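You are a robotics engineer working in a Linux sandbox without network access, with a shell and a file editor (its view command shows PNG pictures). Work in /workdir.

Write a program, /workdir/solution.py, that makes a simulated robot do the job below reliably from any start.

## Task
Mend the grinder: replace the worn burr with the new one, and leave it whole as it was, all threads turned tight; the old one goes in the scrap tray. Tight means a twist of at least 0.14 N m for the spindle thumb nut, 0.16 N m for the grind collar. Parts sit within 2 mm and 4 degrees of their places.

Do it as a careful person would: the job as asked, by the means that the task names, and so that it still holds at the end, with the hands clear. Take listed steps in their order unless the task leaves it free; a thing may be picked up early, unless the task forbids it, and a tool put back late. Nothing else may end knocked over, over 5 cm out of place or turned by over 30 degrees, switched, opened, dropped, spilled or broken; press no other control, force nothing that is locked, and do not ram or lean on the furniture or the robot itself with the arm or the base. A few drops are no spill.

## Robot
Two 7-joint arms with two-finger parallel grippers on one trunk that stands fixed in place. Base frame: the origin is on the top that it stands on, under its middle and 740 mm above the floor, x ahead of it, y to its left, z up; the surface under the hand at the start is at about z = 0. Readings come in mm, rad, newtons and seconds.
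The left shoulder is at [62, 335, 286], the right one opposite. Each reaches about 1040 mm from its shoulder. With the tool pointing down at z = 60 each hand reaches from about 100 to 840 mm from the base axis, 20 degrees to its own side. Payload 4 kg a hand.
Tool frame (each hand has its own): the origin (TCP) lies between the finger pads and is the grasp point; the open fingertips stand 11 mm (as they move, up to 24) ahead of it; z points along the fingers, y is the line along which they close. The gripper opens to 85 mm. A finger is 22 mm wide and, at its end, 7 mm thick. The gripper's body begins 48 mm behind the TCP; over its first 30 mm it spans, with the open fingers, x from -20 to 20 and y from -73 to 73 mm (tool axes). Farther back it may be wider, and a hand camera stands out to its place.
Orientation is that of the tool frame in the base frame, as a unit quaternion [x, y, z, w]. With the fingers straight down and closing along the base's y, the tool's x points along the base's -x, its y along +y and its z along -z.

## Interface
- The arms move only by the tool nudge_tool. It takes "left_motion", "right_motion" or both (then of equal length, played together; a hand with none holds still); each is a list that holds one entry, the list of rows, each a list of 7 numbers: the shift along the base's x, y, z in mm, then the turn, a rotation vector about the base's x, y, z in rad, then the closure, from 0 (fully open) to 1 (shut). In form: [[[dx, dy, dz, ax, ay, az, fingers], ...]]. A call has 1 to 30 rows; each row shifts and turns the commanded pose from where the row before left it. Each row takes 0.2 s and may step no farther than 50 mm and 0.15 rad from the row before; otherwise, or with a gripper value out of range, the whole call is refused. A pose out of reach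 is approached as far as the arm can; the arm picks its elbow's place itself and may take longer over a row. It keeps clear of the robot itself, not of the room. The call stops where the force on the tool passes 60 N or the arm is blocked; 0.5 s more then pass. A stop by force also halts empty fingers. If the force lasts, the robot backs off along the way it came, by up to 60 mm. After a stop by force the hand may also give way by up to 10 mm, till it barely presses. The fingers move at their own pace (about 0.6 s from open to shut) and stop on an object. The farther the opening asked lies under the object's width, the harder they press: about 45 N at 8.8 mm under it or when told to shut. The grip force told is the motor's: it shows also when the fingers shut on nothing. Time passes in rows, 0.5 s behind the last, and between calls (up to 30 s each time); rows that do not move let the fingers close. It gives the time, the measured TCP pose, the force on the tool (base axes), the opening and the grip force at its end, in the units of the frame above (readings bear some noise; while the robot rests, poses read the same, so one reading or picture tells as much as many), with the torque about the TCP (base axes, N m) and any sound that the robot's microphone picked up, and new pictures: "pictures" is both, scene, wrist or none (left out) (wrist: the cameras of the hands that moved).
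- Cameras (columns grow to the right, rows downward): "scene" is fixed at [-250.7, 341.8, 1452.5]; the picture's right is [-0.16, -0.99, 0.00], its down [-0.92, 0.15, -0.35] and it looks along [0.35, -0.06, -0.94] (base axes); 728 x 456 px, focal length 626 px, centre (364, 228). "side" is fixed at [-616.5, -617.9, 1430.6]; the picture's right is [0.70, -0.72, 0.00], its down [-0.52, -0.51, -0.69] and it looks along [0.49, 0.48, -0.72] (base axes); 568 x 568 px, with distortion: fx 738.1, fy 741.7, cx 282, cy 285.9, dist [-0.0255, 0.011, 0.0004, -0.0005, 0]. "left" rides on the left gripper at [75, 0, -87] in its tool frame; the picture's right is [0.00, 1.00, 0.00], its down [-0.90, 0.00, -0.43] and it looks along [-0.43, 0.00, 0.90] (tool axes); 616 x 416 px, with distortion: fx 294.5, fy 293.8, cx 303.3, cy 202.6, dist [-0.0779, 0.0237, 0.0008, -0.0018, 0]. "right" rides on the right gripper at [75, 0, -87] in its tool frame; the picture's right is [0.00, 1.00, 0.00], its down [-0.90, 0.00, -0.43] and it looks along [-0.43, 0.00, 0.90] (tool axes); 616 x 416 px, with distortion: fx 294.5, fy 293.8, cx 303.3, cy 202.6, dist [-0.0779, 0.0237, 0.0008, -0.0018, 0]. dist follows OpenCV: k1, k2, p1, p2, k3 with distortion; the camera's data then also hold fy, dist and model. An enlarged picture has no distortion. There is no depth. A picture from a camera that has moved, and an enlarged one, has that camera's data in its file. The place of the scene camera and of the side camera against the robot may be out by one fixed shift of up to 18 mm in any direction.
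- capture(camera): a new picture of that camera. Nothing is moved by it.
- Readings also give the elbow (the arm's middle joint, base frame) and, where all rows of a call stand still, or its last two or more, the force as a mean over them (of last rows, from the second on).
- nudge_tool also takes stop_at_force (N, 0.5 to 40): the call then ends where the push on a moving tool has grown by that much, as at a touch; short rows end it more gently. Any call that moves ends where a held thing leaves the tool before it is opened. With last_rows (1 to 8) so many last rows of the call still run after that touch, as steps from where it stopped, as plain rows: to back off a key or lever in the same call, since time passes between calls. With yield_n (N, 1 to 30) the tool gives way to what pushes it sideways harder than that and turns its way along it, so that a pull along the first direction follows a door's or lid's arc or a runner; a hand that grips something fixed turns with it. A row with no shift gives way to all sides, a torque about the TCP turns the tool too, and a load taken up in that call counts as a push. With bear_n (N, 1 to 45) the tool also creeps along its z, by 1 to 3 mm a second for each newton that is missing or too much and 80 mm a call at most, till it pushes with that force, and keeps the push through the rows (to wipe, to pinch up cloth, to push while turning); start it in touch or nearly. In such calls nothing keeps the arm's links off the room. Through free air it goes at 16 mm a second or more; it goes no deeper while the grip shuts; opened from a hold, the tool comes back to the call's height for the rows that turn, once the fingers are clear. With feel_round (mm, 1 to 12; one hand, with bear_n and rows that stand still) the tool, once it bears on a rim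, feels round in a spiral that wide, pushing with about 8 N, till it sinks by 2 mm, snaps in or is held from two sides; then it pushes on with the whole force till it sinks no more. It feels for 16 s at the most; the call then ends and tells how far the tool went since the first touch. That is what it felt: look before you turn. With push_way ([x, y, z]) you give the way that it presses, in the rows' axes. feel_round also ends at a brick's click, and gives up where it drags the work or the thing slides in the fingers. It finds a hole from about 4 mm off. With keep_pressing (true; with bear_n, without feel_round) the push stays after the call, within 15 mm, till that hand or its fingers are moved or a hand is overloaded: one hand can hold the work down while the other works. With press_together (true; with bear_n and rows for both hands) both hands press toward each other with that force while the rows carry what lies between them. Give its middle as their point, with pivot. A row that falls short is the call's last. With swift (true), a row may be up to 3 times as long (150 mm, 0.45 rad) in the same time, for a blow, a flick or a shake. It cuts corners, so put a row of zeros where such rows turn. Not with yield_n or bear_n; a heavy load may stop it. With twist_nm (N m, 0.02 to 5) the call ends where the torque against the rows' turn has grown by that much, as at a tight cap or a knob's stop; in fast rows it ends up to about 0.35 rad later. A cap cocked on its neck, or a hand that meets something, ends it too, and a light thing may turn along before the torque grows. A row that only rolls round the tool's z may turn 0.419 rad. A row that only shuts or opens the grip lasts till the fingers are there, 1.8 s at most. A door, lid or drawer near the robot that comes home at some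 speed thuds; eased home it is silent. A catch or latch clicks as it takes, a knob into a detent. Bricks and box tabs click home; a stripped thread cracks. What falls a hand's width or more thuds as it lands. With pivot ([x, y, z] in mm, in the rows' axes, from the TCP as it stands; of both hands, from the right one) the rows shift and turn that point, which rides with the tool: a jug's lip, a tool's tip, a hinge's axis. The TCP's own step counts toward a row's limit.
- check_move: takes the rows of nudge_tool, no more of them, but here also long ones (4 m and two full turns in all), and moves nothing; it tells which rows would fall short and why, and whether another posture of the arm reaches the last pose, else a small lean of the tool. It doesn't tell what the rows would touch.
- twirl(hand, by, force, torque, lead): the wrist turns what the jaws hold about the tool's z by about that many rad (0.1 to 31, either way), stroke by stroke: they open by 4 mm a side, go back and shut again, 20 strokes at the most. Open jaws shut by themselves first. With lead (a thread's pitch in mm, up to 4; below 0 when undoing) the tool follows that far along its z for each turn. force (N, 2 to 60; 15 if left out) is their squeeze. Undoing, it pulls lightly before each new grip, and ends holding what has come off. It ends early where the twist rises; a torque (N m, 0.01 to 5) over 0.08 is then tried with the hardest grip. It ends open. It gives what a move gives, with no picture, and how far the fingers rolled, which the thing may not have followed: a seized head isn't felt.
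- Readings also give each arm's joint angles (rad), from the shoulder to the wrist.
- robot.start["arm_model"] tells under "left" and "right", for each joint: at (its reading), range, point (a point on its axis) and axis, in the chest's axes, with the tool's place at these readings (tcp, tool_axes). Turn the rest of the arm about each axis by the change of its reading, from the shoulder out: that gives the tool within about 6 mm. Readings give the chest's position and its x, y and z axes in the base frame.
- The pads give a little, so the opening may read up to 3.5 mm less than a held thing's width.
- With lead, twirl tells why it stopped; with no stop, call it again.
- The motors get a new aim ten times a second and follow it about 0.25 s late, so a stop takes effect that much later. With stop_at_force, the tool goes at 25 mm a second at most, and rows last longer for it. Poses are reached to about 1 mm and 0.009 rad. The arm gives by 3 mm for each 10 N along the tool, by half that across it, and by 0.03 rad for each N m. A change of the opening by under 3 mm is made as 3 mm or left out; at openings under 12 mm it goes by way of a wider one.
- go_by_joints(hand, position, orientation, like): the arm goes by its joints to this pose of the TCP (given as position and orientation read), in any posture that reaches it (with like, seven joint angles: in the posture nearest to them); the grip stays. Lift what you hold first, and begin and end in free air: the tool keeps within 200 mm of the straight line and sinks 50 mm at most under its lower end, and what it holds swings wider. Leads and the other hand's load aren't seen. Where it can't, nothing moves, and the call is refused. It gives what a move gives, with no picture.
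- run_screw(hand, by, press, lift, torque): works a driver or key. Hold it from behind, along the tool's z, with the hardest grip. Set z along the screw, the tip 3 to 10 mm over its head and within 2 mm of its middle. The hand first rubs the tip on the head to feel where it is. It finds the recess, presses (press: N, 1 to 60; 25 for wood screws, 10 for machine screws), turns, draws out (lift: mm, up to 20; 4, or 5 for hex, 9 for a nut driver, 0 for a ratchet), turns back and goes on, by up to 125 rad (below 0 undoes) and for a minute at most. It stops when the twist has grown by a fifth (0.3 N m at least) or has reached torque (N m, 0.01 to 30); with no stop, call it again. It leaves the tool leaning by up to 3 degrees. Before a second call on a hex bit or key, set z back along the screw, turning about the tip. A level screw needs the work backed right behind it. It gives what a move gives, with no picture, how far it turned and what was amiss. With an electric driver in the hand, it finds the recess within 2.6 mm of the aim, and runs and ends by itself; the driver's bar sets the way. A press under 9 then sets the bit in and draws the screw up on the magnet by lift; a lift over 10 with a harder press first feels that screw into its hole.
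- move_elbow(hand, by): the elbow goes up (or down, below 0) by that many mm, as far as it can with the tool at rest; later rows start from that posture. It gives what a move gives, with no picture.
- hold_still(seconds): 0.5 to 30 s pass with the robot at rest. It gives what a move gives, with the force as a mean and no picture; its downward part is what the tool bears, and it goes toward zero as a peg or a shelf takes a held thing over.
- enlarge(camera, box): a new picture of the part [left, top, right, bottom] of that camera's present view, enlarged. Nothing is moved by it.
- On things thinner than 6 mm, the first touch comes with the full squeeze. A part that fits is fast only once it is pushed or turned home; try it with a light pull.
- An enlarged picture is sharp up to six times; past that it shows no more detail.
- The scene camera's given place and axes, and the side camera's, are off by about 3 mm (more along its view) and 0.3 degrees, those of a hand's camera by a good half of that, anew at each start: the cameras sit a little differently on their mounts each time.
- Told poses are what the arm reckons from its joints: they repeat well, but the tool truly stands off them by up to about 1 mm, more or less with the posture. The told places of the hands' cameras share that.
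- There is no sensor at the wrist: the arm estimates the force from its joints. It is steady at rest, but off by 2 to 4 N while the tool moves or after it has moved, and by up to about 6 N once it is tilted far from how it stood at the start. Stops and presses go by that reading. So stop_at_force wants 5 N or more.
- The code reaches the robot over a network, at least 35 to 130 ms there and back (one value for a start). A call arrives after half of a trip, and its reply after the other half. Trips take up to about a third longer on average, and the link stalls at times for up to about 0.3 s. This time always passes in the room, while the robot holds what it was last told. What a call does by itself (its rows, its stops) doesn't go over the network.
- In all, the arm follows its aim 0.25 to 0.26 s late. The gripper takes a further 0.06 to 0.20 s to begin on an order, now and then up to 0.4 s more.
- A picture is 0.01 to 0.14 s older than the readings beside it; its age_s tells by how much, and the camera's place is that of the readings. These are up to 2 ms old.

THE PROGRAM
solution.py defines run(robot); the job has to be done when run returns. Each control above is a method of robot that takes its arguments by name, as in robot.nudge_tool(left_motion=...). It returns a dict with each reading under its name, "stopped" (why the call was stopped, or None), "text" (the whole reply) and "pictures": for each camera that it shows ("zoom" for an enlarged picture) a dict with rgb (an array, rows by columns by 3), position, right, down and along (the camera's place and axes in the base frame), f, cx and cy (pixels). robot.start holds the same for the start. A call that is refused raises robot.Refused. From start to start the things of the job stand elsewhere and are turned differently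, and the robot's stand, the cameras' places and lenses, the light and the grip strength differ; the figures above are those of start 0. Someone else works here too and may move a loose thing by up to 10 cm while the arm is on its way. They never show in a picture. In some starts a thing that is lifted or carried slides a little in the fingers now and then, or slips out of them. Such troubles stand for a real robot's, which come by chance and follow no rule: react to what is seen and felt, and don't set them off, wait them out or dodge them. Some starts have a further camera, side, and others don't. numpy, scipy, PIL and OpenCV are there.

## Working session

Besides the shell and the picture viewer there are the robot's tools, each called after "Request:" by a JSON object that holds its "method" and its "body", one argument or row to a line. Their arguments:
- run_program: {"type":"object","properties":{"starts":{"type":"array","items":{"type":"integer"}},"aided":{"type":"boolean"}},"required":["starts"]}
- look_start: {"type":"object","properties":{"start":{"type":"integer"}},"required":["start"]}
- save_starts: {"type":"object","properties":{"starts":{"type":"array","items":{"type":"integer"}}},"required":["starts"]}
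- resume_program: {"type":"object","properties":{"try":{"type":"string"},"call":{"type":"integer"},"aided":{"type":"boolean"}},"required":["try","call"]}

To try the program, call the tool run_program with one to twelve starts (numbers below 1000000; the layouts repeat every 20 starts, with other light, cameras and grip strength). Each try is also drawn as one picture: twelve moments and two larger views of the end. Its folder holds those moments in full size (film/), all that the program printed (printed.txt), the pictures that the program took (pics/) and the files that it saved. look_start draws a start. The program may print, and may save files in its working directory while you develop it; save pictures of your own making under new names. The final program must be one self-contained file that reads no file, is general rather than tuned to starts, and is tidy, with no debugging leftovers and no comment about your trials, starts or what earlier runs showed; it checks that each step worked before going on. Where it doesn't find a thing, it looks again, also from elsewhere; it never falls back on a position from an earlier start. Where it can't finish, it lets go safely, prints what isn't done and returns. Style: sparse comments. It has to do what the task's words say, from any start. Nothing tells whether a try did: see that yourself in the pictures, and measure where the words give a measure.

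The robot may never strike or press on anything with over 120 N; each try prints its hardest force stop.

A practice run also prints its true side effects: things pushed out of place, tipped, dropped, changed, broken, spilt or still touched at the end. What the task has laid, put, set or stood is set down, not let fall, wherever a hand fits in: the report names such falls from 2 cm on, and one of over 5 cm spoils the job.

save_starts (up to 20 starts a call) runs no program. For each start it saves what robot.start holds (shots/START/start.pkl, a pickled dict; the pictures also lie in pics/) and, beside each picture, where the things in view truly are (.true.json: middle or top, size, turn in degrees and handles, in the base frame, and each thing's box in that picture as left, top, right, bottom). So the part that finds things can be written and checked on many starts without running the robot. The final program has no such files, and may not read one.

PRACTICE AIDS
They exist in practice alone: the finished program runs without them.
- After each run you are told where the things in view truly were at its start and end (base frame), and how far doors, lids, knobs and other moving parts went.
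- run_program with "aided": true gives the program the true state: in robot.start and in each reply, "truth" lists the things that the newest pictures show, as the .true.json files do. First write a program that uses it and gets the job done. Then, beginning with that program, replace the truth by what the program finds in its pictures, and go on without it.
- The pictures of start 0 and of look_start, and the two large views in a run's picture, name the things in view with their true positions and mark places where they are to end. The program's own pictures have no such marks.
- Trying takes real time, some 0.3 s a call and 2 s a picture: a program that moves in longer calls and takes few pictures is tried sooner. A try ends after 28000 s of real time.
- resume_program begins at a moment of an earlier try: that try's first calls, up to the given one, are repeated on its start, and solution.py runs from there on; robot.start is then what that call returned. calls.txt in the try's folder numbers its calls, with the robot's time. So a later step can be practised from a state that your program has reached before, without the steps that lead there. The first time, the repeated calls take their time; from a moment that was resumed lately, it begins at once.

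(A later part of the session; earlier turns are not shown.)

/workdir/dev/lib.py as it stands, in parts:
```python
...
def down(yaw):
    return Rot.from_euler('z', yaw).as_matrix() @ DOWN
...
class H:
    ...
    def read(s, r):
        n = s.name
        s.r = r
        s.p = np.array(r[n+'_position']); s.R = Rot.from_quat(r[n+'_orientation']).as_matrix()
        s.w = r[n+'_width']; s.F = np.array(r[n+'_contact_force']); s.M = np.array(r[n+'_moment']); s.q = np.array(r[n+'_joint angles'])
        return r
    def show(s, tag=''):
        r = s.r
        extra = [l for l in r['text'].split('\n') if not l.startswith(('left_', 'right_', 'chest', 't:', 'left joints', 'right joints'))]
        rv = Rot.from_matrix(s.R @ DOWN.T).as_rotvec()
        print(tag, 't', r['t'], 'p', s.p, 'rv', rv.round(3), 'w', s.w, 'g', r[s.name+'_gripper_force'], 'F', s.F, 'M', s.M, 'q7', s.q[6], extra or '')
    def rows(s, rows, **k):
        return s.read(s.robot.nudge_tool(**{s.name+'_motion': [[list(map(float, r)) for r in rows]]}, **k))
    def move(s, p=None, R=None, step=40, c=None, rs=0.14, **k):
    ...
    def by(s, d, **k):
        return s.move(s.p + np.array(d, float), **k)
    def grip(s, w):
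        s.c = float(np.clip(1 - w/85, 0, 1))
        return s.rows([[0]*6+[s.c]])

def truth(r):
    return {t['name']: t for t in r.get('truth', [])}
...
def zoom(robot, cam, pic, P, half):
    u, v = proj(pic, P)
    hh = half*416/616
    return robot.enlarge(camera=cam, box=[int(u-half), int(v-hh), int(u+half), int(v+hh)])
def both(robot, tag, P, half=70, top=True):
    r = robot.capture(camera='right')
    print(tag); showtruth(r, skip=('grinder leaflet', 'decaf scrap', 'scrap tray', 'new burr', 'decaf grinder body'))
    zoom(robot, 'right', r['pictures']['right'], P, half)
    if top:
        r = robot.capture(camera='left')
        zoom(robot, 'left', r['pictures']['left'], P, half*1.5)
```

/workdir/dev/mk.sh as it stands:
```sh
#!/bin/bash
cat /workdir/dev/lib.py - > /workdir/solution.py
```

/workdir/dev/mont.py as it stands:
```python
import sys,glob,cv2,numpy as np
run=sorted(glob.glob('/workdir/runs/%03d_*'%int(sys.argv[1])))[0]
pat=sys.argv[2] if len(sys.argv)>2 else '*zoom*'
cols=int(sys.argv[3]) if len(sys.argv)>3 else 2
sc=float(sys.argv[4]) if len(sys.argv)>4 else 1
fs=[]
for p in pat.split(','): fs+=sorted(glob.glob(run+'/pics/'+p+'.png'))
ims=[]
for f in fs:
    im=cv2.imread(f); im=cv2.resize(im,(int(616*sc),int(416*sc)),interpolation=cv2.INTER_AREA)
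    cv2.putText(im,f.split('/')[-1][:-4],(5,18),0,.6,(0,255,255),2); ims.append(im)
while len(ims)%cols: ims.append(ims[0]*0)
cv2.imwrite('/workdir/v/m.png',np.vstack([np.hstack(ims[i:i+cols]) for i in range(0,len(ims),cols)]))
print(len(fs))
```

View /workdir/v/m.png

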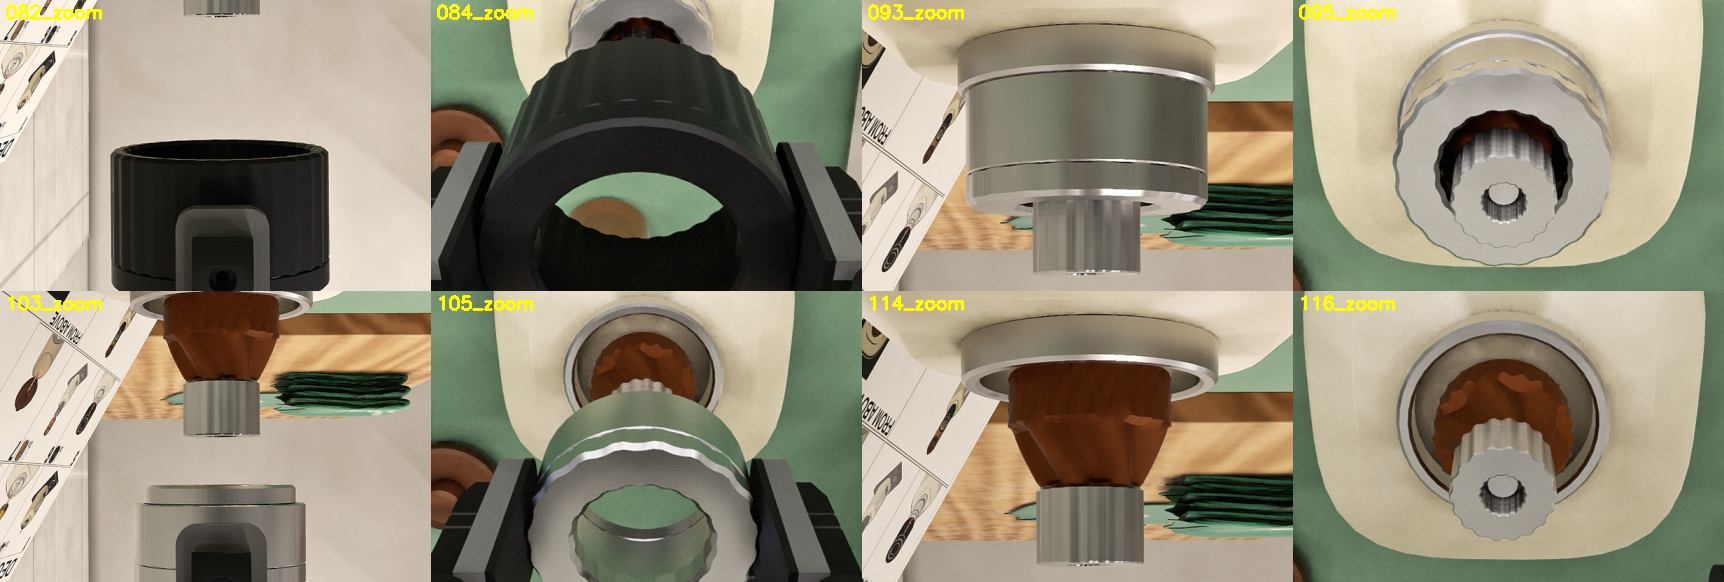

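```bash
cd /workdir; dev/mk.sh <<'E'
def run(robot):
    L, Rr = H(robot, 'left', 1-62/85), H(robot, 'right')
    L.move([294,134,176], down(0), c=1-32/85); L.move([294,134,175], down(0)); L.show('at nut'); print(L.q)
    for a in (0.1,0.1,0.3,-0.1,-0.1,-0.3):
        L.rows([[0,0,0,0,0,a,L.c]]+[[0]*6+[L.c]]*2); L.show('free %g'%a)
    L.grip(12); L.show('grip')
    for a in (0.02,0.02,0.02,0.05,0.1,0.1,0.3,0.3):
        L.rows([[0,0,0,0,0,a,L.c]]+[[0]*6+[L.c]]*2); L.show('turn %g'%a)
    r = robot.capture(camera='right'); print(truth(r)['spindle thumb nut'])
    for k in range(8):
        L.rows([[0,0,0.06,0,0,0.4,L.c]]*(7 if k==0 else 10), twist_nm=0.25); L.show('stroke'); print(L.q)
        r = robot.capture(camera='right'); print(truth(r)['spindle thumb nut'])
        if L.r['stopped']: break
        L.grip(32); L.rows([[0,0,0,0,0,-0.4,L.c]]*10); L.grip(12)
E
```

```text
(no output)
```

Request:
{"method": "resume_program", "body": {
  "try": "008_start14",
  "call": 92,
  "aided": true
}}

```text
start 14: the program ran to its end; ended at 335 s after 58 calls; force stops 0; side effects: decaf nut is still touched; picture: runs/009_start14/film.png
truly, at the start (base frame, mm): new burr middle [226.0, -18.0, 11.0], turned -80.0 degrees; amber bean hopper middle [294.0, 134.0, 179.0], turned -90.0 degrees; timber hopper lid middle [294.0, 134.0, 215.0], turned -90.0 degrees; grind collar middle [294.0, 134.0, 139.0], turned -90.0 degrees; decaf scrap top [303.0, -156.0, 4.0], turned -90.0 degrees; scrap tray middle [303.0, -156.0, 13.0], turned -90.0 degrees; decaf grinder body middle [272.0, 134.0, 79.0], turned -90.0 degrees
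truly, at the end (base frame, mm): new burr middle [226.0, -18.0, 11.0], turned -80.0 degrees; outer burr ring middle [491.0, 29.0, 14.0], turned -90.0 degrees; amber bean hopper middle [489.0, 113.0, 28.0], turned -90.0 degrees; timber hopper lid middle [420.0, 20.0, 14.0], turned -90.0 degrees; spindle thumb nut middle [294.0, 134.0, 162.0], turned -129.0 degrees; grind collar middle [491.0, 199.0, 18.0], turned -154.0 degrees; worn burr middle [294.0, 134.0, 137.0], turned -90.0 degrees; decaf scrap top [303.0, -156.0, 4.0], turned -90.0 degrees; decaf grinder body middle [272.0, 134.0, 79.0], turned -90.0 degrees; scrap tray middle [303.0, -156.0, 13.0], turned -90.0 degrees; grinder leaflet middle [438.0, 483.0, 133.0], turned -88.0 degrees
 0.15 -0.11] q7 -0.401 
[ 1.791  0.593  1.607  2.169 -0.679  1.107 -0.401]
{'name': 'spindle thumb nut', 'centre': [294.0, 134.0, 156.0], 'size': [21.0, 21.0, 15.0], 'yaw': 101.0, 'tilt': 0, 'foot_top_z': [149.0, 164.0]}
stroke t 266.6 p [293.7 133.7 177.7] rv [-0.008 -0.008 -2.57 ] w 19.2 g 28.0 F [-2.3 -1.8 -2. ] M [ 0.28  0.28 -0.13] q7 -0.403 
[ 1.792  0.585  1.607  2.169 -0.674  1.107 -0.403]
{'name': 'spindle thumb nut', 'centre': [294.0, 134.0, 157.0], 'size': [21.0, 21.0, 15.0], 'yaw': -35.0, 'tilt': 0, 'foot_top_z': [149.0, 164.0]}
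stroke t 278.1 p [293.5 133.7 178.5] rv [-0.008 -0.008 -2.572] w 19.2 g 27.9 F [-3.3  0.4 -1.2] M [-0.18  0.08 -0.15] q7 -0.401 
[ 1.798  0.583  1.611  2.169 -0.674  1.107 -0.401]
{'name': 'spindle thumb nut', 'centre': [294.0, 134.0, 158.0], 'size': [21.0, 21.0, 15.0], 'yaw': -170.0, 'tilt': 0, 'foot_top_z': [150.0, 165.0]}
stroke t 288.8 p [293.9 133.9 179.5] rv [-0.    -0.003 -2.572] w 19.2 g 27.7 F [ 1.5  1.2 -0.4] M [ 0.16  0.17 -0.05] q7 -0.417 
[ 1.801  0.579  1.609  2.164 -0.663  1.105 -0.417]
{'name': 'spindle thumb nut', 'centre': [294.0, 134.0, 158.0], 'size': [21.0, 21.0, 15.0], 'yaw': 56.0, 'tilt': 0, 'foot_top_z': [151.0, 166.0]}
stroke t 298.7 p [294.  133.9 180.5] rv [-0.    -0.005 -2.572] w 19.2 g 27.7 F [-0.4  1.  -0.2] M [ 0.01 -0.15 -0.12] q7 -0.422 
[ 1.803  0.572  1.607  2.164 -0.658  1.101 -0.422]
{'name': 'spindle thumb nut', 'centre': [294.0, 134.0, 159.0], 'size': [21.0, 21.0, 15.0], 'yaw': -80.0, 'tilt': 0, 'foot_top_z': [152.0, 167.0]}
stroke t 309.4 p [293.7 133.5 181.5] rv [-0.005 -0.003 -2.572] w 19.2 g 27.3 F [-2.  -0.8 -0.4] M [ 0.04  0.21 -0.14] q7 -0.429 
[ 1.803  0.571  1.604  2.159 -0.651  1.105 -0.429]
{'name': 'spindle thumb nut', 'centre': [294.0, 134.0, 160.0], 'size': [21.0, 21.0, 15.0], 'yaw': 146.0, 'tilt': 0, 'foot_top_z': [153.0, 168.0]}
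stroke t 319.8 p [293.9 133.7 182.6] rv [-0.003 -0.005 -2.572] w 19.2 g 27.5 F [ 0.1 -0.3 -0.9] M [ 0.07  0.39 -0.19] q7 -0.431 
[ 1.808  0.564  1.609  2.161 -0.648  1.101 -0.431]
{'name': 'spindle thumb nut', 'centre': [294.0, 134.0, 161.0], 'size': [21.0, 21.0, 15.0], 'yaw': 10.0, 'tilt': 0, 'foot_top_z': [153.0, 168.0]}
stroke t 329.1 p [293.7 133.8 183.8] rv [-0.005 -0.005 -2.568] w 19.2 g 28.0 F [1.5 0.9 0.6] M [ 0.01  0.36 -0.03] q7 -0.445 
[ 1.808  0.559  1.606  2.157 -0.641  1.103 -0.445]
{'name': 'spindle thumb nut', 'centre': [294.0, 134.0, 162.0], 'size': [21.0, 21.0, 15.0], 'yaw': -124.0, 'tilt': 0, 'foot_top_z': [154.0, 169.0]}
```

```bash
cd /workdir; head -20 runs/009*/printed.txt;  tail -1 runs/009*/calls.txt
```

```text
at nut t 236.1 p [294.4 134.3 175.6] rv [0.    0.002 0.002] w 31.6 g 0.0 F [ 0.9 -2.8 -0.9] M [ 0.32  0.13 -0.22] q7 2.213 
[ 0.112  0.248 -0.688  2.122  0.211  0.838  2.213]
free 0.1 t 237.3 p [294.5 134.  175.8] rv [0.    0.002 0.1  ] w 31.6 g 0.0 F [ 0.4 -1.4 -0.8] M [ 0.18  0.11 -0.19] q7 2.124 
free 0.1 t 238.5 p [294.4 134.  175.6] rv [-0.002 -0.004  0.2  ] w 31.6 g 0.0 F [ 1.5 -1.2  0.3] M [ 0.09  0.2  -0.18] q7 2.03 
free 0.3 t 239.7 p [294.6 134.  176. ] rv [-0.002 -0.002  0.501] w 31.6 g 0.1 F [ 0.1 -0.4 -0.2] M [ 0.17  0.   -0.16] q7 1.829 
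free -0.1 t 240.9 p [294.6 134.1 176. ] rv [ 0.    -0.004  0.401] w 31.6 g 0.0 F [-1.1 -0.8  0.8] M [ 0.17 -0.13 -0.26] q7 1.922 
free -0.1 t 242.1 p [294.5 134.  176.1] rv [-0.002 -0.004  0.301] w 31.6 g 0.0 F [-0.4 -1.1 -1.7] M [ 0.25  0.03 -0.21] q7 2.016 
free -0.3 t 243.3 p [294.3 134.1 175.4] rv [-0.002 -0.004  0.004] w 31.6 g 0.1 F [ 1.7 -0.3  0.1] M [-0.01  0.23 -0.14] q7 2.225 
grip t 244.2 p [294.3 134.  175.4] rv [-0.002 -0.004  0.006] w 20.7 g 33.0 F [ 1.9 -0.9  0.2] M [ 0.07  0.24 -0.08] q7 2.224 
turn 0.02 t 245.4 p [294.2 134.  175.4] rv [-0.002 -0.004  0.02 ] w 20.7 g 33.3 F [1.8 0.3 0. ] M [-0.16  0.27 -0.19] q7 2.211 
turn 0.02 t 246.6 p [294.2 134.  175.4] rv [-0.002 -0.004  0.038] w 20.7 g 32.9 F [1.8 0.3 0.6] M [ 0.02  0.32 -0.28] q7 2.194 
turn 0.02 t 247.8 p [294.2 134.  175.4] rv [-0.002 -0.004  0.058] w 20.7 g 32.5 F [ 2.3 -0.4  0.1] M [-0.01  0.39 -0.2 ] q7 2.175 
turn 0.05 t 248.9 p [294.2 134.  175.4] rv [-0.002 -0.004  0.11 ] w 20.7 g 32.6 F [ 1.9 -0.6 -0.5] M [ 0.05  0.3  -0.2 ] q7 2.126 
turn 0.1 t 250.1 p [294.2 134.  175.3] rv [ 0.    -0.004  0.212] w 20.4 g 31.0 F [ 1.5  0.2 -0.8] M [ 0.01  0.27 -0.21] q7 2.032 
turn 0.1 t 251.3 p [294.1 134.  175.3] rv [ 0.    -0.004  0.313] w 20.1 g 29.7 F [ 0.6 -2.2  0. ] M [0.31 0.15 0.04] q7 1.939 
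turn 0.3 t 252.5 p [294.3 134.  175.3] rv [ 0.    -0.002  0.609] w 19.6 g 27.7 F [ 1.4 -1.7 -0.9] M [ 0.23  0.27 -0.16] q7 1.73 
turn 0.3 t 253.7 p [294.3 134.1 175.4] rv [ 0.    -0.002  0.916] w 19.6 g 27.8 F [ 0.2  0.1 -2.1] M [ 0.02  0.02 -0.13] q7 1.492 
{'name': 'spindle thumb nut', 'centre': [294.0, 134.0, 156.0], 'size': [21.0, 21.0, 15.0], 'yaw': -59.0, 'tilt': 0, 'foot_top_z': [148.0, 163.0]}
stroke t 256.6 p [294.2 133.7 176.4] rv [-0.005 -0.    -2.57 ] w 19.6 g 28.1 F [ 1.  -0.1 -2.2] M [ 0.11  0.15 -0.11] q7 -0.401 
[ 1.791  0.593  1.607  2.169 -0.679  1.107 -0.401]
150 335.0 s nudge_tool
```

```bash
cd /workdir; dev/mk.sh <<'E'
def run(robot):
    L, Rr = H(robot, 'left', 1-12/85), H(robot, 'right')
    for k in range(8):
        L.rows([[0,0,0.08,0,0,0.4,L.c]]*10, twist_nm=0.25); L.show('stroke')
        st = L.r['stopped']
        r = robot.capture(camera='right'); t=truth(r)['spindle thumb nut']; print(t['yaw'], t['foot_top_z'])
        z0 = L.p[2]
        L.rows([[0,0,1,0,0,0,L.c]]*3+[[0]*6+[L.c]]*2); L.show('pull')
        r = robot.capture(camera='right'); t=truth(r)['spindle thumb nut']; print(t['yaw'], t['foot_top_z'])
        if L.p[2]-z0 > 2.4 or st: break
        L.rows([[0,0,-1,0,0,0,L.c]]*3)
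        L.grip(32); L.rows([[0,0,0,0,0,-0.4,L.c]]*10); L.grip(12)
    both(robot, 'nut', [294,134,150], 50)
E
```

```text
(no output)
```

Request:
{"method": "resume_program", "body": {
  "try": "009_start14",
  "call": 150,
  "aided": true
}}

```text
start 14: the program ran to its end; ended at 357 s after 16 calls; force stops 0; side effects: decaf nut is still touched; picture: runs/010_start14/film.png
truly, at the start (base frame, mm): new burr middle [226.0, -18.0, 11.0], turned -80.0 degrees; amber bean hopper middle [294.0, 134.0, 179.0], turned -90.0 degrees; timber hopper lid middle [294.0, 134.0, 215.0], turned -90.0 degrees; grind collar middle [294.0, 134.0, 139.0], turned -90.0 degrees; decaf scrap top [303.0, -156.0, 4.0], turned -90.0 degrees; scrap tray middle [303.0, -156.0, 13.0], turned -90.0 degrees; decaf grinder body middle [272.0, 134.0, 79.0], turned -90.0 degrees
truly, at the end (base frame, mm): new burr middle [226.0, -18.0, 11.0], turned -80.0 degrees; outer burr ring middle [491.0, 29.0, 14.0], turned -90.0 degrees; amber bean hopper middle [489.0, 113.0, 28.0], turned -90.0 degrees; timber hopper lid middle [420.0, 20.0, 14.0], turned -90.0 degrees; spindle thumb nut middle [295.0, 135.0, 166.0], turned -35.0 degrees; grind collar middle [491.0, 199.0, 18.0], turned -154.0 degrees; worn burr middle [294.0, 134.0, 137.0], turned -90.0 degrees; decaf scrap top [303.0, -156.0, 4.0], turned -90.0 degrees; decaf grinder body middle [272.0, 134.0, 79.0], turned -90.0 degrees; scrap tray middle [303.0, -156.0, 13.0], turned -90.0 degrees; grinder leaflet middle [438.0, 483.0, 133.0], turned -88.0 degrees
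stroke t 341.2 p [293.7 133.5 184.6] rv [-0.005  0.003 -2.568] w 19.2 g 27.8 F [-2.7 -2.9  0.3] M [ 0.11  0.25 -0.19] q7 -0.452 
101.0 [155.0, 170.0]
pull t 342.9 p [293.6 133.4 184.6] rv [-0.003  0.003 -2.568] w 19.2 g 27.7 F [ 0.8 -4.6 -8.8] M [ 0.09  0.23 -0.16] q7 -0.456 
101.0 [155.0, 170.0]
stroke t 354.7 p [294.  133.6 185.3] rv [-0.005 -0.    -2.57 ] w 19.2 g 27.8 F [-2.2 -2.  -1.7] M [ 0.13  0.19 -0.05] q7 -0.454 
-34.0 [156.0, 171.0]
pull t 356.3 p [294.6 134.4 188.6] rv [-0.003 -0.    -2.574] w 19.2 g 27.7 F [ 0.6 -0.5 -1.9] M [ 0.09  0.3  -0.16] q7 -0.459 
-35.0 [159.0, 174.0]
nut
    outer burr ring [491.0, 29.0, 14.0] -90.0 0 [0.0, 27.0]
    amber bean hopper [489.0, 113.0, 28.0] -90.0 0 [0.0, 56.0]
    timber hopper lid [420.0, 20.0, 14.0] -90.0 0 [0.0, 28.0]
    spindle thumb nut [295.0, 135.0, 166.0] -35.0 0 [159.0, 174.0]
    grind collar [491.0, 199.0, 18.0] -154.0 0 [0.0, 36.0]
    worn burr [294.0, 134.0, 137.0] -90.0 0 [126.0, 148.0]
```

```bash
cd /workdir; tail -1 runs/010*/calls.txt
```

```text
166 356.8 s enlarge
```

```bash
cd /workdir; cat >> dev/lib.py <<'E'
def exact(L, p, R):
    for i in range(3):
        L.move(p, R)
        if np.abs(L.p-p).max() < 0.35: break
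def tr(robot, *names):
    r = robot.capture(camera='right')
    for n, t in truth(r).items():
        if any(k in n for k in names): print('   ', n, t['centre'], t['yaw'], t['tilt'], t['foot_top_z'])
E
dev/mk.sh <<'E'
def run(robot):
    L, Rr = H(robot, 'left', 1-12/85), H(robot, 'right')
    L.by([0,0,40], step=10); L.rows([[0,0,0,0,0,-0.37,L.c]]*10); L.move([294,134,230], down(0)); L.show('up')
    both(robot, 'nut up', [294,134,215], 40)
    L.move([410,-60,230], down(0)); exact(L,[410,-60,40],down(0)); L.by([0,0,-30], step=3, stop_at_force=6); L.show('down'); pn = L.p.copy()
    L.grip(40); L.move([410,-60,230]); L.move([294,134,200], down(0), c=1-44/85)
    both(robot, 'no nut', [294,134,140], 45)
    exact(L,[294,134,152.5], down(0)); L.grip(24); L.show('burr')
    L.by([0,0,3], step=1); L.show('up3')
    L.by([0,0,50], step=5); L.show('up')
    both(robot, 'burr up', [294,134,160], 55)
    L.move([420,100,230]); L.move([420,-140,230]); L.move([420,-140,40]); L.by([0,0,-30], step=3, stop_at_force=6); L.show('down')
    L.grip(44); L.move([420,-140,230]);
    Rr.by([0,-120,0]); 
    L.move([420,60,230]); L.move([226,60,230]); L.move([226,-18,90], down(0)); 
    r = robot.capture(camera='left'); zoom(robot,'left',r['pictures']['left'],[226,-18,11],55)
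    exact(L,[226,-18,26.5], down(0)); L.grip(24); L.show('new'); L.move([226,-18,210]); L.move([294,134,210]); Rr.by([0,120,0])
    exact(L,[294,134,190], down(0)); both(robot, 'new over', [294,134,160], 45)
    L.by([0,0,-45], step=2, stop_at_force=6); L.show('down'); tr(robot,'burr')
    L.grip(44); L.move([294,134,200]); both(robot, 'new on', [294,134,140], 45)
    L.move([294,134,230]); L.move([410,-60,230], down(0), c=1-35/85); exact(L,[410,-60,26.5],down(0)); L.grip(12); L.show('nut')
    L.move([410,-60,230]); L.move([294,134,230]); exact(L,[294,134,190], down(0)); both(robot, 'nut over', [294,134,160], 45)
    L.by([0,0,-20], step=1, stop_at_force=6); L.show('down'); tr(robot,'nut')
E
```

```text
(no output)
```

Request:
{"method": "resume_program", "body": {
  "try": "010_start14",
  "call": 161,
  "aided": true
}}

```text
start 14: the program crashed; ended at 409 s after 51 calls; force stops 0; side effects: decaf burr is still touched; picture: runs/011_start14/film.png
truly, at the start (base frame, mm): new burr middle [226.0, -18.0, 11.0], turned -80.0 degrees; amber bean hopper middle [294.0, 134.0, 179.0], turned -90.0 degrees; timber hopper lid middle [294.0, 134.0, 215.0], turned -90.0 degrees; grind collar middle [294.0, 134.0, 139.0], turned -90.0 degrees; decaf scrap top [303.0, -156.0, 4.0], turned -90.0 degrees; scrap tray middle [303.0, -156.0, 13.0], turned -90.0 degrees; decaf grinder body middle [272.0, 134.0, 79.0], turned -90.0 degrees
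truly, at the end (base frame, mm): new burr middle [294.0, 134.0, 175.0], turned -80.0 degrees; amber bean hopper middle [489.0, 113.0, 28.0], turned -90.0 degrees; timber hopper lid middle [420.0, 20.0, 14.0], turned -90.0 degrees; spindle thumb nut middle [380.0, -82.0, 10.0], turned -45.0 degrees; grind collar middle [491.0, 199.0, 18.0], turned -154.0 degrees; worn burr middle [422.0, -140.0, 11.0], turned -93.0 degrees; decaf scrap top [303.0, -156.0, 4.0], turned -90.0 degrees; decaf grinder body middle [272.0, 134.0, 79.0], turned -90.0 degrees; scrap tray middle [303.0, -156.0, 13.0], turned -90.0 degrees; grinder leaflet middle [438.0, 483.0, 133.0], turned -88.0 degrees
293.8 134.4 154.8] rv [-0.01  -0.004  0.006] w 32.0 g 30.3 F [ 2.3 -2.5 -1.5] M [ 0.32  0.42 -0.17] q7 2.302 ['stops so far: 2']
up t 381.5 p [293.6 134.3 205.5] rv [-0.01  -0.004  0.006] w 32.0 g 29.6 F [ 2.3  0.2 -2.7] M [-0.04  0.4  -0.22] q7 2.37 ['stops so far: 2']
burr up
    outer burr ring [491.0, 29.0, 14.0] -90.0 0 [0.0, 27.0]
    amber bean hopper [489.0, 113.0, 28.0] -90.0 0 [0.0, 56.0]
    timber hopper lid [420.0, 20.0, 14.0] -90.0 0 [0.0, 28.0]
    spindle thumb nut [380.0, -82.0, 10.0] -45.0 90 [-4.0, 23.0]
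    grind collar [491.0, 199.0, 18.0] -154.0 0 [0.0, 36.0]
    worn burr [294.0, 134.0, 191.0] -90.0 0 [180.0, 202.0]
down t 388.3 p [ 423.4 -140.3   38.1] rv [-0.008  0.028  0.008] w 32.0 g 29.6 F [ 0.4  0.2 -2. ] M [-0.05  0.12 -0.09] q7 2.075 ['stops so far: 2', "stopped in row 4 (left hand): the force on the tool changed by as much as was asked (hand on the other arm); the commanded pose now lies on the row's line, as far along as the tool got"]
new t 402.4 p [225.7 -17.7  26. ] rv [0.006 0.    0.006] w 31.6 g 27.8 F [ 1.5 -0.2 -0.9] M [ 0.16  0.25 -0.09] q7 1.632 ['stops so far: 3']
new over
    amber bean hopper [489.0, 113.0, 28.0] -90.0 0 [0.0, 56.0]
    timber hopper lid [420.0, 20.0, 14.0] -90.0 0 [0.0, 28.0]
    spindle thumb nut [380.0, -82.0, 10.0] -45.0 90 [-4.0, 23.0]
    grind collar [491.0, 199.0, 18.0] -154.0 0 [0.0, 36.0]
    worn burr [422.0, -140.0, 11.0] -93.0 0 [0.0, 22.0]
Traceback (most recent call last):
  File "solution.py", line 97, in run
    exact(L,[294,134,190], down(0)); both(robot, 'new over', [294,134,160], 45)
                                     ~~~~^^^^^^^^^^^^^^^^^^^^^^^^^^^^^^^^^^^^^^
  File "solution.py", line 68, in both
    zoom(robot, 'right', r['pictures']['right'], P, half)
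    ~~~~^^^^^^^^^^^^^^^^^^^^^^^^^^^^^^^^^^^^^^^^^^^^^^^^^
  File "solution.py", line 64, in zoom
    return robot.enlarge(camera=cam, box=[int(u-half), int(v-hh), int(u+half), int(v+hh)])
           ~~~~~~~~~~~~~^^^^^^^^^^^^^^^^^^^^^^^^^^^^^^^^^^^^^^^^^^^^^^^^^^^^^^^^^^^^^^^^^^
Refused: 463 is not a number from 0 to 416
```

```bash
cd /workdir; tail -2 runs/011*/calls.txt; grep -v "^    " runs/011*/printed.txt | cut -c1-140;  python3 dev/mont.py 11 '*zoom' 4 0.7
```

```text
210 408.5 s nudge_tool
211 408.5 s capture
up t 362.2 p [293.6 134.4 230.2] rv [ 0.002 -0.004  0.004] w 19.2 g 27.4 F [ 2.9 -0.8 -2.3] M [ 0.11  0.43 -0.16] q7 2.403 
nut up
down t 369.7 p [419.7 -82.2  47.9] rv [-0.066  0.046  0.002] w 19.2 g 27.7 F [ 3.6 -0.7  2. ] M [ 0.11  0.68 -0.26] q7 2.168 ['stops so far:
no nut
burr t 377.8 p [294.  134.1 152.3] rv [-0.01  -0.004  0.006] w 32.0 g 29.6 F [ 1.6 -2.4 -0.1] M [ 0.3  0.3 -0.1] q7 2.299 ['stops so far: 2'
up3 t 378.9 p [293.8 134.4 154.8] rv [-0.01  -0.004  0.006] w 32.0 g 30.3 F [ 2.3 -2.5 -1.5] M [ 0.32  0.42 -0.17] q7 2.302 ['stops so far: 
up t 381.5 p [293.6 134.3 205.5] rv [-0.01  -0.004  0.006] w 32.0 g 29.6 F [ 2.3  0.2 -2.7] M [-0.04  0.4  -0.22] q7 2.37 ['stops so far: 2'
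burr up
down t 388.3 p [ 423.4 -140.3   38.1] rv [-0.008  0.028  0.008] w 32.0 g 29.6 F [ 0.4  0.2 -2. ] M [-0.05  0.12 -0.09] q7 2.075 ['stops so f
new t 402.4 p [225.7 -17.7  26. ] rv [0.006 0.    0.006] w 31.6 g 27.8 F [ 1.5 -0.2 -0.9] M [ 0.16  0.25 -0.09] q7 1.632 ['stops so far: 3']
new over
Traceback (most recent call last):
  File "solution.py", line 97, in run
  File "solution.py", line 68, in both
  File "solution.py", line 64, in zoom
Refused: 463 is not a number from 0 to 416
7
```

View /workdir/v/m.png

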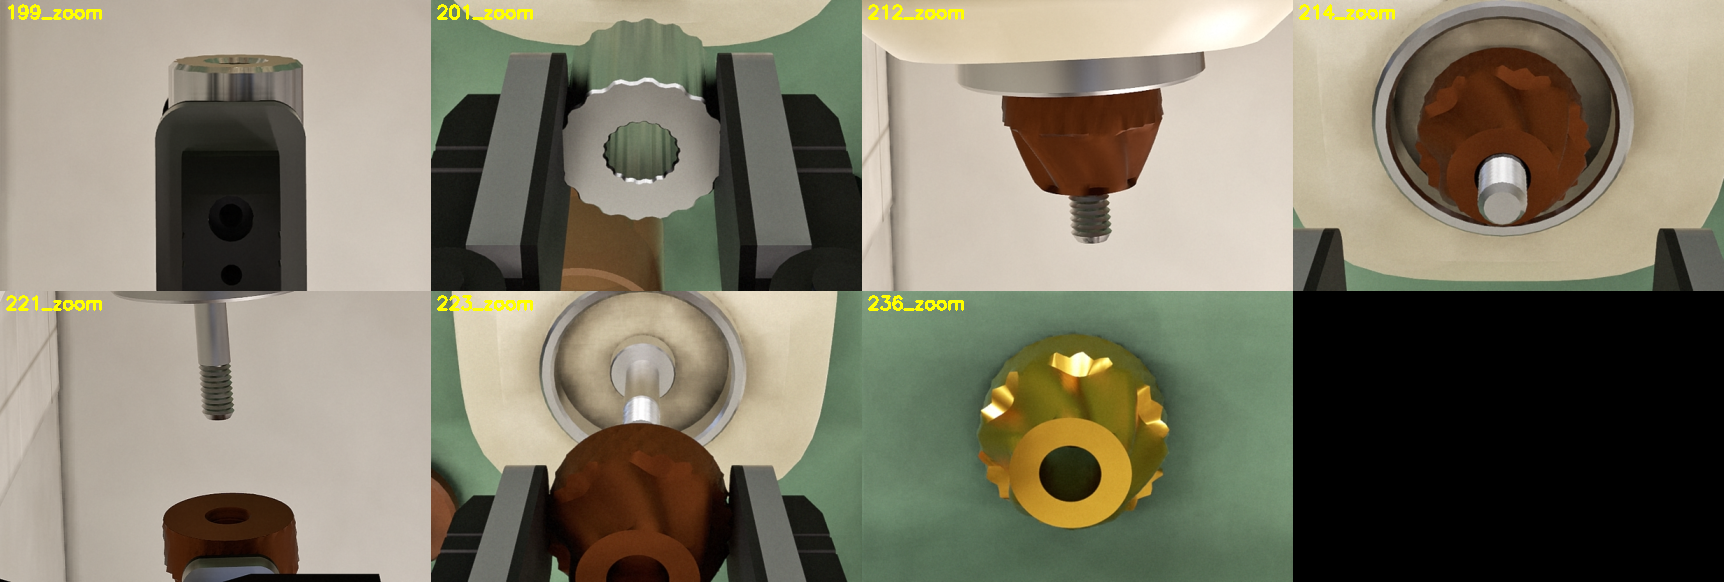

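```bash
cd /workdir; sed -i "s/^def tr(robot, \*names):/def tr(robot, *names, cam='left'):/; /^def tr(/{n;s/camera='right'/camera=cam/}" dev/lib.py
dev/mk.sh <<'E'
def top(robot, P, half):
    r = robot.capture(camera='left'); zoom(robot,'left',r['pictures']['left'],P,half)
def run(robot):
    L, Rr = H(robot, 'left', 1-12/85), H(robot, 'right')
    Rr.by([0,-100,120]); Rr.move([400,-400,400], down(np.pi/2))
    L.by([0,0,40], step=10); L.rows([[0,0,0,0,0,-0.37,L.c]]*10); L.move([294,134,230], down(0)); L.show('up')
    L.move([410,-60,230], down(0)); exact(L,[410,-60,32],down(0)); L.by([0,0,-12], step=3, stop_at_force=6); L.show('down'); pn = L.p.copy()
    L.grip(40); L.move([410,-60,90]); top(robot,[410,-60,8],50); L.move([410,-60,230]); L.move([294,134,200], down(0), c=1-44/85)
    exact(L,[294,134,152.5], down(0)); L.grip(24); L.show('burr')
    L.by([0,0,50], step=10); L.show('up')
    L.move([303,-156,230]); L.move([303,-156,38]); L.by([0,0,-15], step=3, stop_at_force=6); L.show('down')
    L.grip(44); L.move([303,-156,120]);
    L.move([226,-18,90], down(0)); 
    exact(L,[226,-18,26.5], down(0)); L.grip(24); L.show('new'); L.move([226,-18,210]); L.move([294,134,210])
    exact(L,[294,134,190], down(0)); top(robot, [294,134,175], 70)
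    L.by([0,0,-45], step=3, stop_at_force=6); L.show('down'); tr(robot,'burr')
    L.grip(44); L.move([294,134,200]); top(robot, [294,134,140], 45)
    L.move([294,134,230]); L.move([410,-60,230], down(0), c=1-35/85); exact(L,[410,-60,26.5],down(0)); L.grip(12); L.show('nut')
    L.move([410,-60,230]); L.move([294,134,230]); exact(L,[294,134,190], down(0)); top(robot, [294,134,170], 45)
    L.by([0,0,-20], step=1, stop_at_force=6); L.show('down'); tr(robot,'nut')
    L.read(robot.twirl(hand='left', by=6.28, force=20, lead=1.25, torque=0.2)); L.show('twirl'); tr(robot,'nut')
E
```

```text
(no output)
```

Request:
{"method": "resume_program", "body": {
  "try": "010_start14",
  "call": 161,
  "aided": true
}}

```text
start 14: the program ran to its end; ended at 454 s after 55 calls; force stops 0; side effects: none; picture: runs/012_start14/film.png
truly, at the start (base frame, mm): new burr middle [226.0, -18.0, 11.0], turned -80.0 degrees; amber bean hopper middle [294.0, 134.0, 179.0], turned -90.0 degrees; timber hopper lid middle [294.0, 134.0, 215.0], turned -90.0 degrees; grind collar middle [294.0, 134.0, 139.0], turned -90.0 degrees; decaf scrap top [303.0, -156.0, 4.0], turned -90.0 degrees; scrap tray middle [303.0, -156.0, 13.0], turned -90.0 degrees; decaf grinder body middle [272.0, 134.0, 79.0], turned -90.0 degrees
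truly, at the end (base frame, mm): new burr middle [294.0, 134.0, 137.0], turned -80.0 degrees; outer burr ring middle [491.0, 29.0, 14.0], turned -90.0 degrees; amber bean hopper middle [489.0, 113.0, 28.0], turned -90.0 degrees; timber hopper lid middle [420.0, 20.0, 14.0], turned -90.0 degrees; spindle thumb nut middle [294.0, 134.0, 162.0], turned 113.0 degrees; grind collar middle [491.0, 199.0, 18.0], turned -154.0 degrees; worn burr middle [303.0, -155.0, 15.0], turned -90.0 degrees; decaf scrap top [303.0, -156.0, 4.0], turned -90.0 degrees; decaf grinder body middle [272.0, 134.0, 79.0], turned -90.0 degrees; scrap tray middle [303.0, -156.0, 13.0], turned -90.0 degrees; grinder leaflet middle [438.0, 483.0, 133.0], turned -88.0 degrees
up t 365.6 p [293.4 134.2 229.9] rv [ 0.002 -0.004 -0.002] w 19.2 g 27.8 F [ 0.9  0.1 -1. ] M [ 0.08  0.2  -0.22] q7 2.405 
down t 371.9 p [410.3 -59.9  29.2] rv [ 0.     0.    -0.004] w 19.2 g 27.7 F [-0.3 -2.3 -2.8] M [ 0.35  0.05 -0.08] q7 2.117 ["stopped in row 4 (left hand): the force on the tool changed by as much as was asked; the commanded pose now lies on the row's line, as far along as the tool got"]
burr t 379.5 p [293.6 134.3 152.3] rv [0.002 0.006 0.004] w 32.0 g 30.0 F [ 0.8 -0.4  0.2] M [ 0.15  0.26 -0.07] q7 2.316 
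up t 381.1 p [294.  134.1 202.9] rv [0.002 0.006 0.004] w 32.0 g 30.0 F [ 2.6 -0.3 -3.1] M [ 0.05  0.47 -0.16] q7 2.372 
down t 386.4 p [ 302.7 -155.    30. ] rv [0.002 0.004 0.004] w 32.0 g 30.1 F [ 2.9 -0.2 -2.1] M [-0.07  0.37 -0.07] q7 1.817 ["stopped in row 5 (left hand): the force on the tool changed by as much as was asked; the commanded pose now lies on the row's line, as far along as the tool got"]
new t 394.0 p [226.3 -17.5  26.4] rv [-0.004  0.    -0.004] w 31.6 g 31.3 F [-0.7 -0.9  0.5] M [ 0.09 -0.15 -0.2 ] q7 1.684 
down t 401.8 p [294.4 134.1 152.3] rv [ 0.     0.004 -0.002] w 31.3 g 31.6 F [ 1.6 -0.5 -0.1] M [ 0.04  0.12 -0.06] q7 2.34 ["stopped in row 15 (left hand): the force on the tool changed by as much as was asked; the commanded pose now lies on the row's line, as far along as the tool got"]
    new burr [294.0, 134.0, 137.0] -80.0 0 [126.0, 148.0]
    worn burr [303.0, -155.0, 15.0] -90.0 0 [4.0, 26.0]
nut t 409.8 p [409.6 -59.6  26.9] rv [ 0.006  0.004 -0.004] w 19.2 g 27.8 F [ 0.2 -1.4 -0.6] M [ 0.31  0.01 -0.11] q7 2.101 
down t 420.7 p [294.  134.2 182.8] rv [ 0.    -0.006  0.006] w 19.2 g 27.9 F [ 0.6 -2.9  0.7] M [ 0.3   0.13 -0.07] q7 2.34 ["stopped in row 9 (left hand): the force on the tool changed by as much as was asked; the commanded pose now lies on the row's line, as far along as the tool got"]
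    spindle thumb nut [294.0, 134.0, 163.0] 113.0 0 [156.0, 171.0]
twirl t 453.9 p [294.  133.9 181.5] rv [-0.006 -0.008  0.008] w 29.6 g 0.0 F [-0.2 -1.5  0.2] M [ 0.17  0.02 -0.09] q7 1.827 ['fingers rolled: 6.283', 'strokes: 4']
    spindle thumb nut [294.0, 134.0, 162.0] 113.0 0 [154.0, 169.0]
```

```bash
cd /workdir; tail -4 runs/012*/calls.txt;  python3 dev/mont.py 12 '*zoom' 4 0.7
```

```text
213 420.7 s nudge_tool
214 420.8 s capture
215 453.9 s twirl
216 453.9 s capture
4
```

View /workdir/v/m.png

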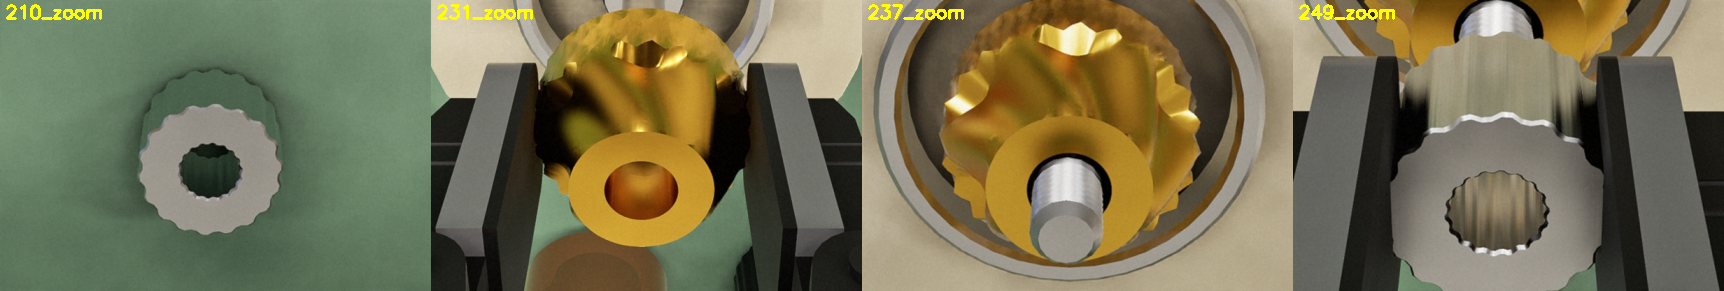

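```bash
cd /workdir; dev/mk.sh <<'E'
import time
def run(robot):
    L, Rr = H(robot, 'left', 1-30/85), H(robot, 'right')
    t0=time.time()
    L.rows([[0,0,0,0,0,0.4,L.c]]*9); L.show('back')
    for k in range(10):
        L.grip(12); L.show('grip')
        L.rows([[0,0,-0.08,0,0,-0.4,L.c]]*10, twist_nm=0.2); L.show('stroke'); 
        if L.r['stopped']: break
        L.grip(30); L.rows([[0,0,0,0,0,0.4,L.c]]*10)
    tr(robot,'nut'); print(time.time()-t0)
    L.rows([[0]*6+[L.c]]*3); L.show('rest')
    L.grip(30); L.rows([[0,0,0,0,0,0.3927,L.c]]*4+[[0]*6+[L.c]]*2); L.show('free'); L.grip(0); L.show('grip')
    for k in range(14):
        L.rows([[0,0,0,0,0,-0.05,L.c]]+[[0]*6+[L.c]]*2); L.show('tight')
        if k%3==2: tr(robot,'nut')
    print(time.time()-t0)
E
```

```text
(no output)
```

Request:
{"method": "resume_program", "body": {
  "try": "012_start14",
  "call": 215,
  "aided": true
}}

```text
start 14: the program ran to its end; ended at 482 s after 26 calls; force stops 0; side effects: decaf nut is still touched; picture: runs/013_start14/film.png
truly, at the start (base frame, mm): new burr middle [226.0, -18.0, 11.0], turned -80.0 degrees; amber bean hopper middle [294.0, 134.0, 179.0], turned -90.0 degrees; timber hopper lid middle [294.0, 134.0, 215.0], turned -90.0 degrees; grind collar middle [294.0, 134.0, 139.0], turned -90.0 degrees; decaf scrap top [303.0, -156.0, 4.0], turned -90.0 degrees; scrap tray middle [303.0, -156.0, 13.0], turned -90.0 degrees; decaf grinder body middle [272.0, 134.0, 79.0], turned -90.0 degrees
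truly, at the end (base frame, mm): new burr middle [294.0, 134.0, 137.0], turned -80.0 degrees; outer burr ring middle [491.0, 29.0, 14.0], turned -90.0 degrees; amber bean hopper middle [489.0, 113.0, 28.0], turned -90.0 degrees; timber hopper lid middle [420.0, 20.0, 14.0], turned -90.0 degrees; spindle thumb nut middle [294.0, 134.0, 162.0], turned 48.0 degrees; grind collar middle [491.0, 199.0, 18.0], turned -154.0 degrees; worn burr middle [303.0, -155.0, 15.0], turned -90.0 degrees; decaf scrap top [303.0, -156.0, 4.0], turned -90.0 degrees; decaf grinder body middle [272.0, 134.0, 79.0], turned -90.0 degrees; scrap tray middle [303.0, -156.0, 13.0], turned -90.0 degrees; grinder leaflet middle [438.0, 483.0, 133.0], turned -88.0 degrees
162.0] 89.0 0 [154.0, 169.0]
8.304057836532593
rest t 460.8 p [294.8 133.8 181.4] rv [-0.006  0.012 -3.092] w 20.7 g 33.0 F [ 2.5 -0.5  0.6] M [-0.03  0.48 -0.05] q7 -0.475 
free t 463.9 p [294.7 133.3 181.8] rv [-0.009  0.002 -1.52 ] w 29.9 g 0.0 F [ 0.2 -1.5 -0.5] M [ 0.04  0.04 -0.08] q7 -1.288 
grip t 464.9 p [294.4 133.3 181.8] rv [-0.009  0.002 -1.52 ] w 20.7 g 39.7 F [-1.3 -1.6 -0.1] M [ 0.03  0.06 -0.07] q7 -1.29 
tight t 466.0 p [294.3 133.3 181.8] rv [-0.009  0.002 -1.571] w 20.7 g 39.7 F [ 0.1 -1.  -0.1] M [ 0.17  0.07 -0.2 ] q7 -1.251 
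tight t 467.2 p [294.3 133.3 181.8] rv [-0.009  0.002 -1.617] w 20.7 g 39.8 F [ 1.9 -1.5 -0.9] M [ 0.12  0.35 -0.2 ] q7 -1.216 
tight t 468.4 p [294.3 133.3 181.8] rv [-0.009  0.005 -1.67 ] w 20.7 g 39.8 F [ 1.6 -4.  -0.6] M [ 0.12  0.39 -0.05] q7 -1.176 
    spindle thumb nut [294.0, 134.0, 162.0] 80.0 0 [154.0, 169.0]
tight t 469.6 p [294.3 133.3 181.8] rv [-0.011  0.007 -1.719] w 20.7 g 39.8 F [ 0.1 -0.8  0. ] M [ 0.11  0.06 -0.01] q7 -1.141 
tight t 470.8 p [294.3 133.3 181.8] rv [-0.014  0.007 -1.768] w 20.7 g 40.1 F [ 0.7 -3.2  0.1] M [ 0.09  0.19 -0.03] q7 -1.105 
tight t 472.0 p [294.3 133.3 181.7] rv [-0.014  0.009 -1.822] w 20.7 g 40.0 F [ 1.  -0.3 -1.2] M [ 0.08  0.1  -0.06] q7 -1.066 
    spindle thumb nut [294.0, 134.0, 162.0] 71.0 0 [154.0, 169.0]
tight t 473.3 p [294.3 133.3 181.7] rv [-0.016  0.009 -1.875] w 20.7 g 39.7 F [ 1.8 -3.1 -1.6] M [ 0.13  0.38 -0.15] q7 -1.028 
tight t 474.4 p [294.2 133.3 181.7] rv [-0.014  0.005 -1.922] w 20.7 g 39.7 F [ 2.8 -2.5 -1.4] M [ 0.26  0.46 -0.24] q7 -0.993 
tight t 475.6 p [294.2 133.3 181.6] rv [-0.014  0.007 -1.972] w 20.7 g 39.9 F [ 3.1 -0.9 -1.4] M [ 0.09  0.46 -0.24] q7 -0.958 
    spindle thumb nut [294.0, 134.0, 162.0] 63.0 0 [154.0, 169.0]
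tight t 476.9 p [294.2 133.3 181.6] rv [-0.014  0.007 -2.017] w 20.7 g 39.4 F [ 1.4 -0.7  0.3] M [ 0.12  0.23 -0.21] q7 -0.925 
tight t 478.1 p [294.2 133.3 181.6] rv [-0.014  0.007 -2.071] w 20.7 g 39.8 F [ 2.9 -2.2  0.1] M [ 0.26  0.4  -0.29] q7 -0.887 
tight t 479.2 p [294.2 133.4 181.6] rv [-0.017  0.01  -2.119] w 20.7 g 39.7 F [ 1.8 -4.7 -0.9] M [ 0.35  0.32 -0.21] q7 -0.852 
    spindle thumb nut [294.0, 134.0, 162.0] 54.0 0 [154.0, 169.0]
tight t 480.5 p [294.1 133.4 181.5] rv [-0.012  0.007 -2.17 ] w 20.7 g 39.5 F [ 2.2 -0.8 -1.5] M [ 0.2   0.4  -0.11] q7 -0.817 
tight t 481.7 p [294.2 133.4 181.4] rv [-0.017  0.007 -2.215] w 20.7 g 39.5 F [ 0.9 -3.6 -1.1] M [ 0.35  0.58 -0.14] q7 -0.773 
51.65858554840088
```

```bash
cd /workdir; tail -1 runs/013*/calls.txt;  head -24 runs/013*/printed.txt | cut -c1-300
```

```text
241 481.7 s nudge_tool
back t 457.2 p [293.5 133.3 181.6] rv [-0.011  0.008 -2.671] w 29.6 g 0.0 F [ 1.5 -1.1 -0.6] M [ 0.16  0.27 -0.27] q7 -0.716 
grip t 458.4 p [294.9 134.1 181.5] rv [-0.011  0.008 -2.671] w 20.7 g 33.0 F [ 4.1  0.1 -0.5] M [ 0.04  0.31 -0.23] q7 -0.71 
stroke t 459.6 p [294.8 133.8 181.4] rv [-0.006  0.012 -3.092] w 20.7 g 32.9 F [ 3.1 -0.2  1.2] M [-0.03  0.47 -0.06] q7 -0.475 ['stopped in row 2 (left hand): the torque grew by the amount asked; the commanded pose is now the measured one']
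    spindle thumb nut [294.0, 134.0, 162.0] 89.0 0 [154.0, 169.0]
8.304057836532593
rest t 460.8 p [294.8 133.8 181.4] rv [-0.006  0.012 -3.092] w 20.7 g 33.0 F [ 2.5 -0.5  0.6] M [-0.03  0.48 -0.05] q7 -0.475 
free t 463.9 p [294.7 133.3 181.8] rv [-0.009  0.002 -1.52 ] w 29.9 g 0.0 F [ 0.2 -1.5 -0.5] M [ 0.04  0.04 -0.08] q7 -1.288 
grip t 464.9 p [294.4 133.3 181.8] rv [-0.009  0.002 -1.52 ] w 20.7 g 39.7 F [-1.3 -1.6 -0.1] M [ 0.03  0.06 -0.07] q7 -1.29 
tight t 466.0 p [294.3 133.3 181.8] rv [-0.009  0.002 -1.571] w 20.7 g 39.7 F [ 0.1 -1.  -0.1] M [ 0.17  0.07 -0.2 ] q7 -1.251 
tight t 467.2 p [294.3 133.3 181.8] rv [-0.009  0.002 -1.617] w 20.7 g 39.8 F [ 1.9 -1.5 -0.9] M [ 0.12  0.35 -0.2 ] q7 -1.216 
tight t 468.4 p [294.3 133.3 181.8] rv [-0.009  0.005 -1.67 ] w 20.7 g 39.8 F [ 1.6 -4.  -0.6] M [ 0.12  0.39 -0.05] q7 -1.176 
    spindle thumb nut [294.0, 134.0, 162.0] 80.0 0 [154.0, 169.0]
tight t 469.6 p [294.3 133.3 181.8] rv [-0.011  0.007 -1.719] w 20.7 g 39.8 F [ 0.1 -0.8  0. ] M [ 0.11  0.06 -0.01] q7 -1.141 
tight t 470.8 p [294.3 133.3 181.8] rv [-0.014  0.007 -1.768] w 20.7 g 40.1 F [ 0.7 -3.2  0.1] M [ 0.09  0.19 -0.03] q7 -1.105 
tight t 472.0 p [294.3 133.3 181.7] rv [-0.014  0.009 -1.822] w 20.7 g 40.0 F [ 1.  -0.3 -1.2] M [ 0.08  0.1  -0.06] q7 -1.066 
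    spindle thumb nut [294.0, 134.0, 162.0] 71.0 0 [154.0, 169.0]
tight t 473.3 p [294.3 133.3 181.7] rv [-0.016  0.009 -1.875] w 20.7 g 39.7 F [ 1.8 -3.1 -1.6] M [ 0.13  0.38 -0.15] q7 -1.028 
tight t 474.4 p [294.2 133.3 181.7] rv [-0.014  0.005 -1.922] w 20.7 g 39.7 F [ 2.8 -2.5 -1.4] M [ 0.26  0.46 -0.24] q7 -0.993 
tight t 475.6 p [294.2 133.3 181.6] rv [-0.014  0.007 -1.972] w 20.7 g 39.9 F [ 3.1 -0.9 -1.4] M [ 0.09  0.46 -0.24] q7 -0.958 
    spindle thumb nut [294.0, 134.0, 162.0] 63.0 0 [154.0, 169.0]
tight t 476.9 p [294.2 133.3 181.6] rv [-0.014  0.007 -2.017] w 20.7 g 39.4 F [ 1.4 -0.7  0.3] M [ 0.12  0.23 -0.21] q7 -0.925 
tight t 478.1 p [294.2 133.3 181.6] rv [-0.014  0.007 -2.071] w 20.7 g 39.8 F [ 2.9 -2.2  0.1] M [ 0.26  0.4  -0.29] q7 -0.887 
tight t 479.2 p [294.2 133.4 181.6] rv [-0.017  0.01  -2.119] w 20.7 g 39.7 F [ 1.8 -4.7 -0.9] M [ 0.35  0.32 -0.21] q7 -0.852 
    spindle thumb nut [294.0, 134.0, 162.0] 54.0 0 [154.0, 169.0]
```

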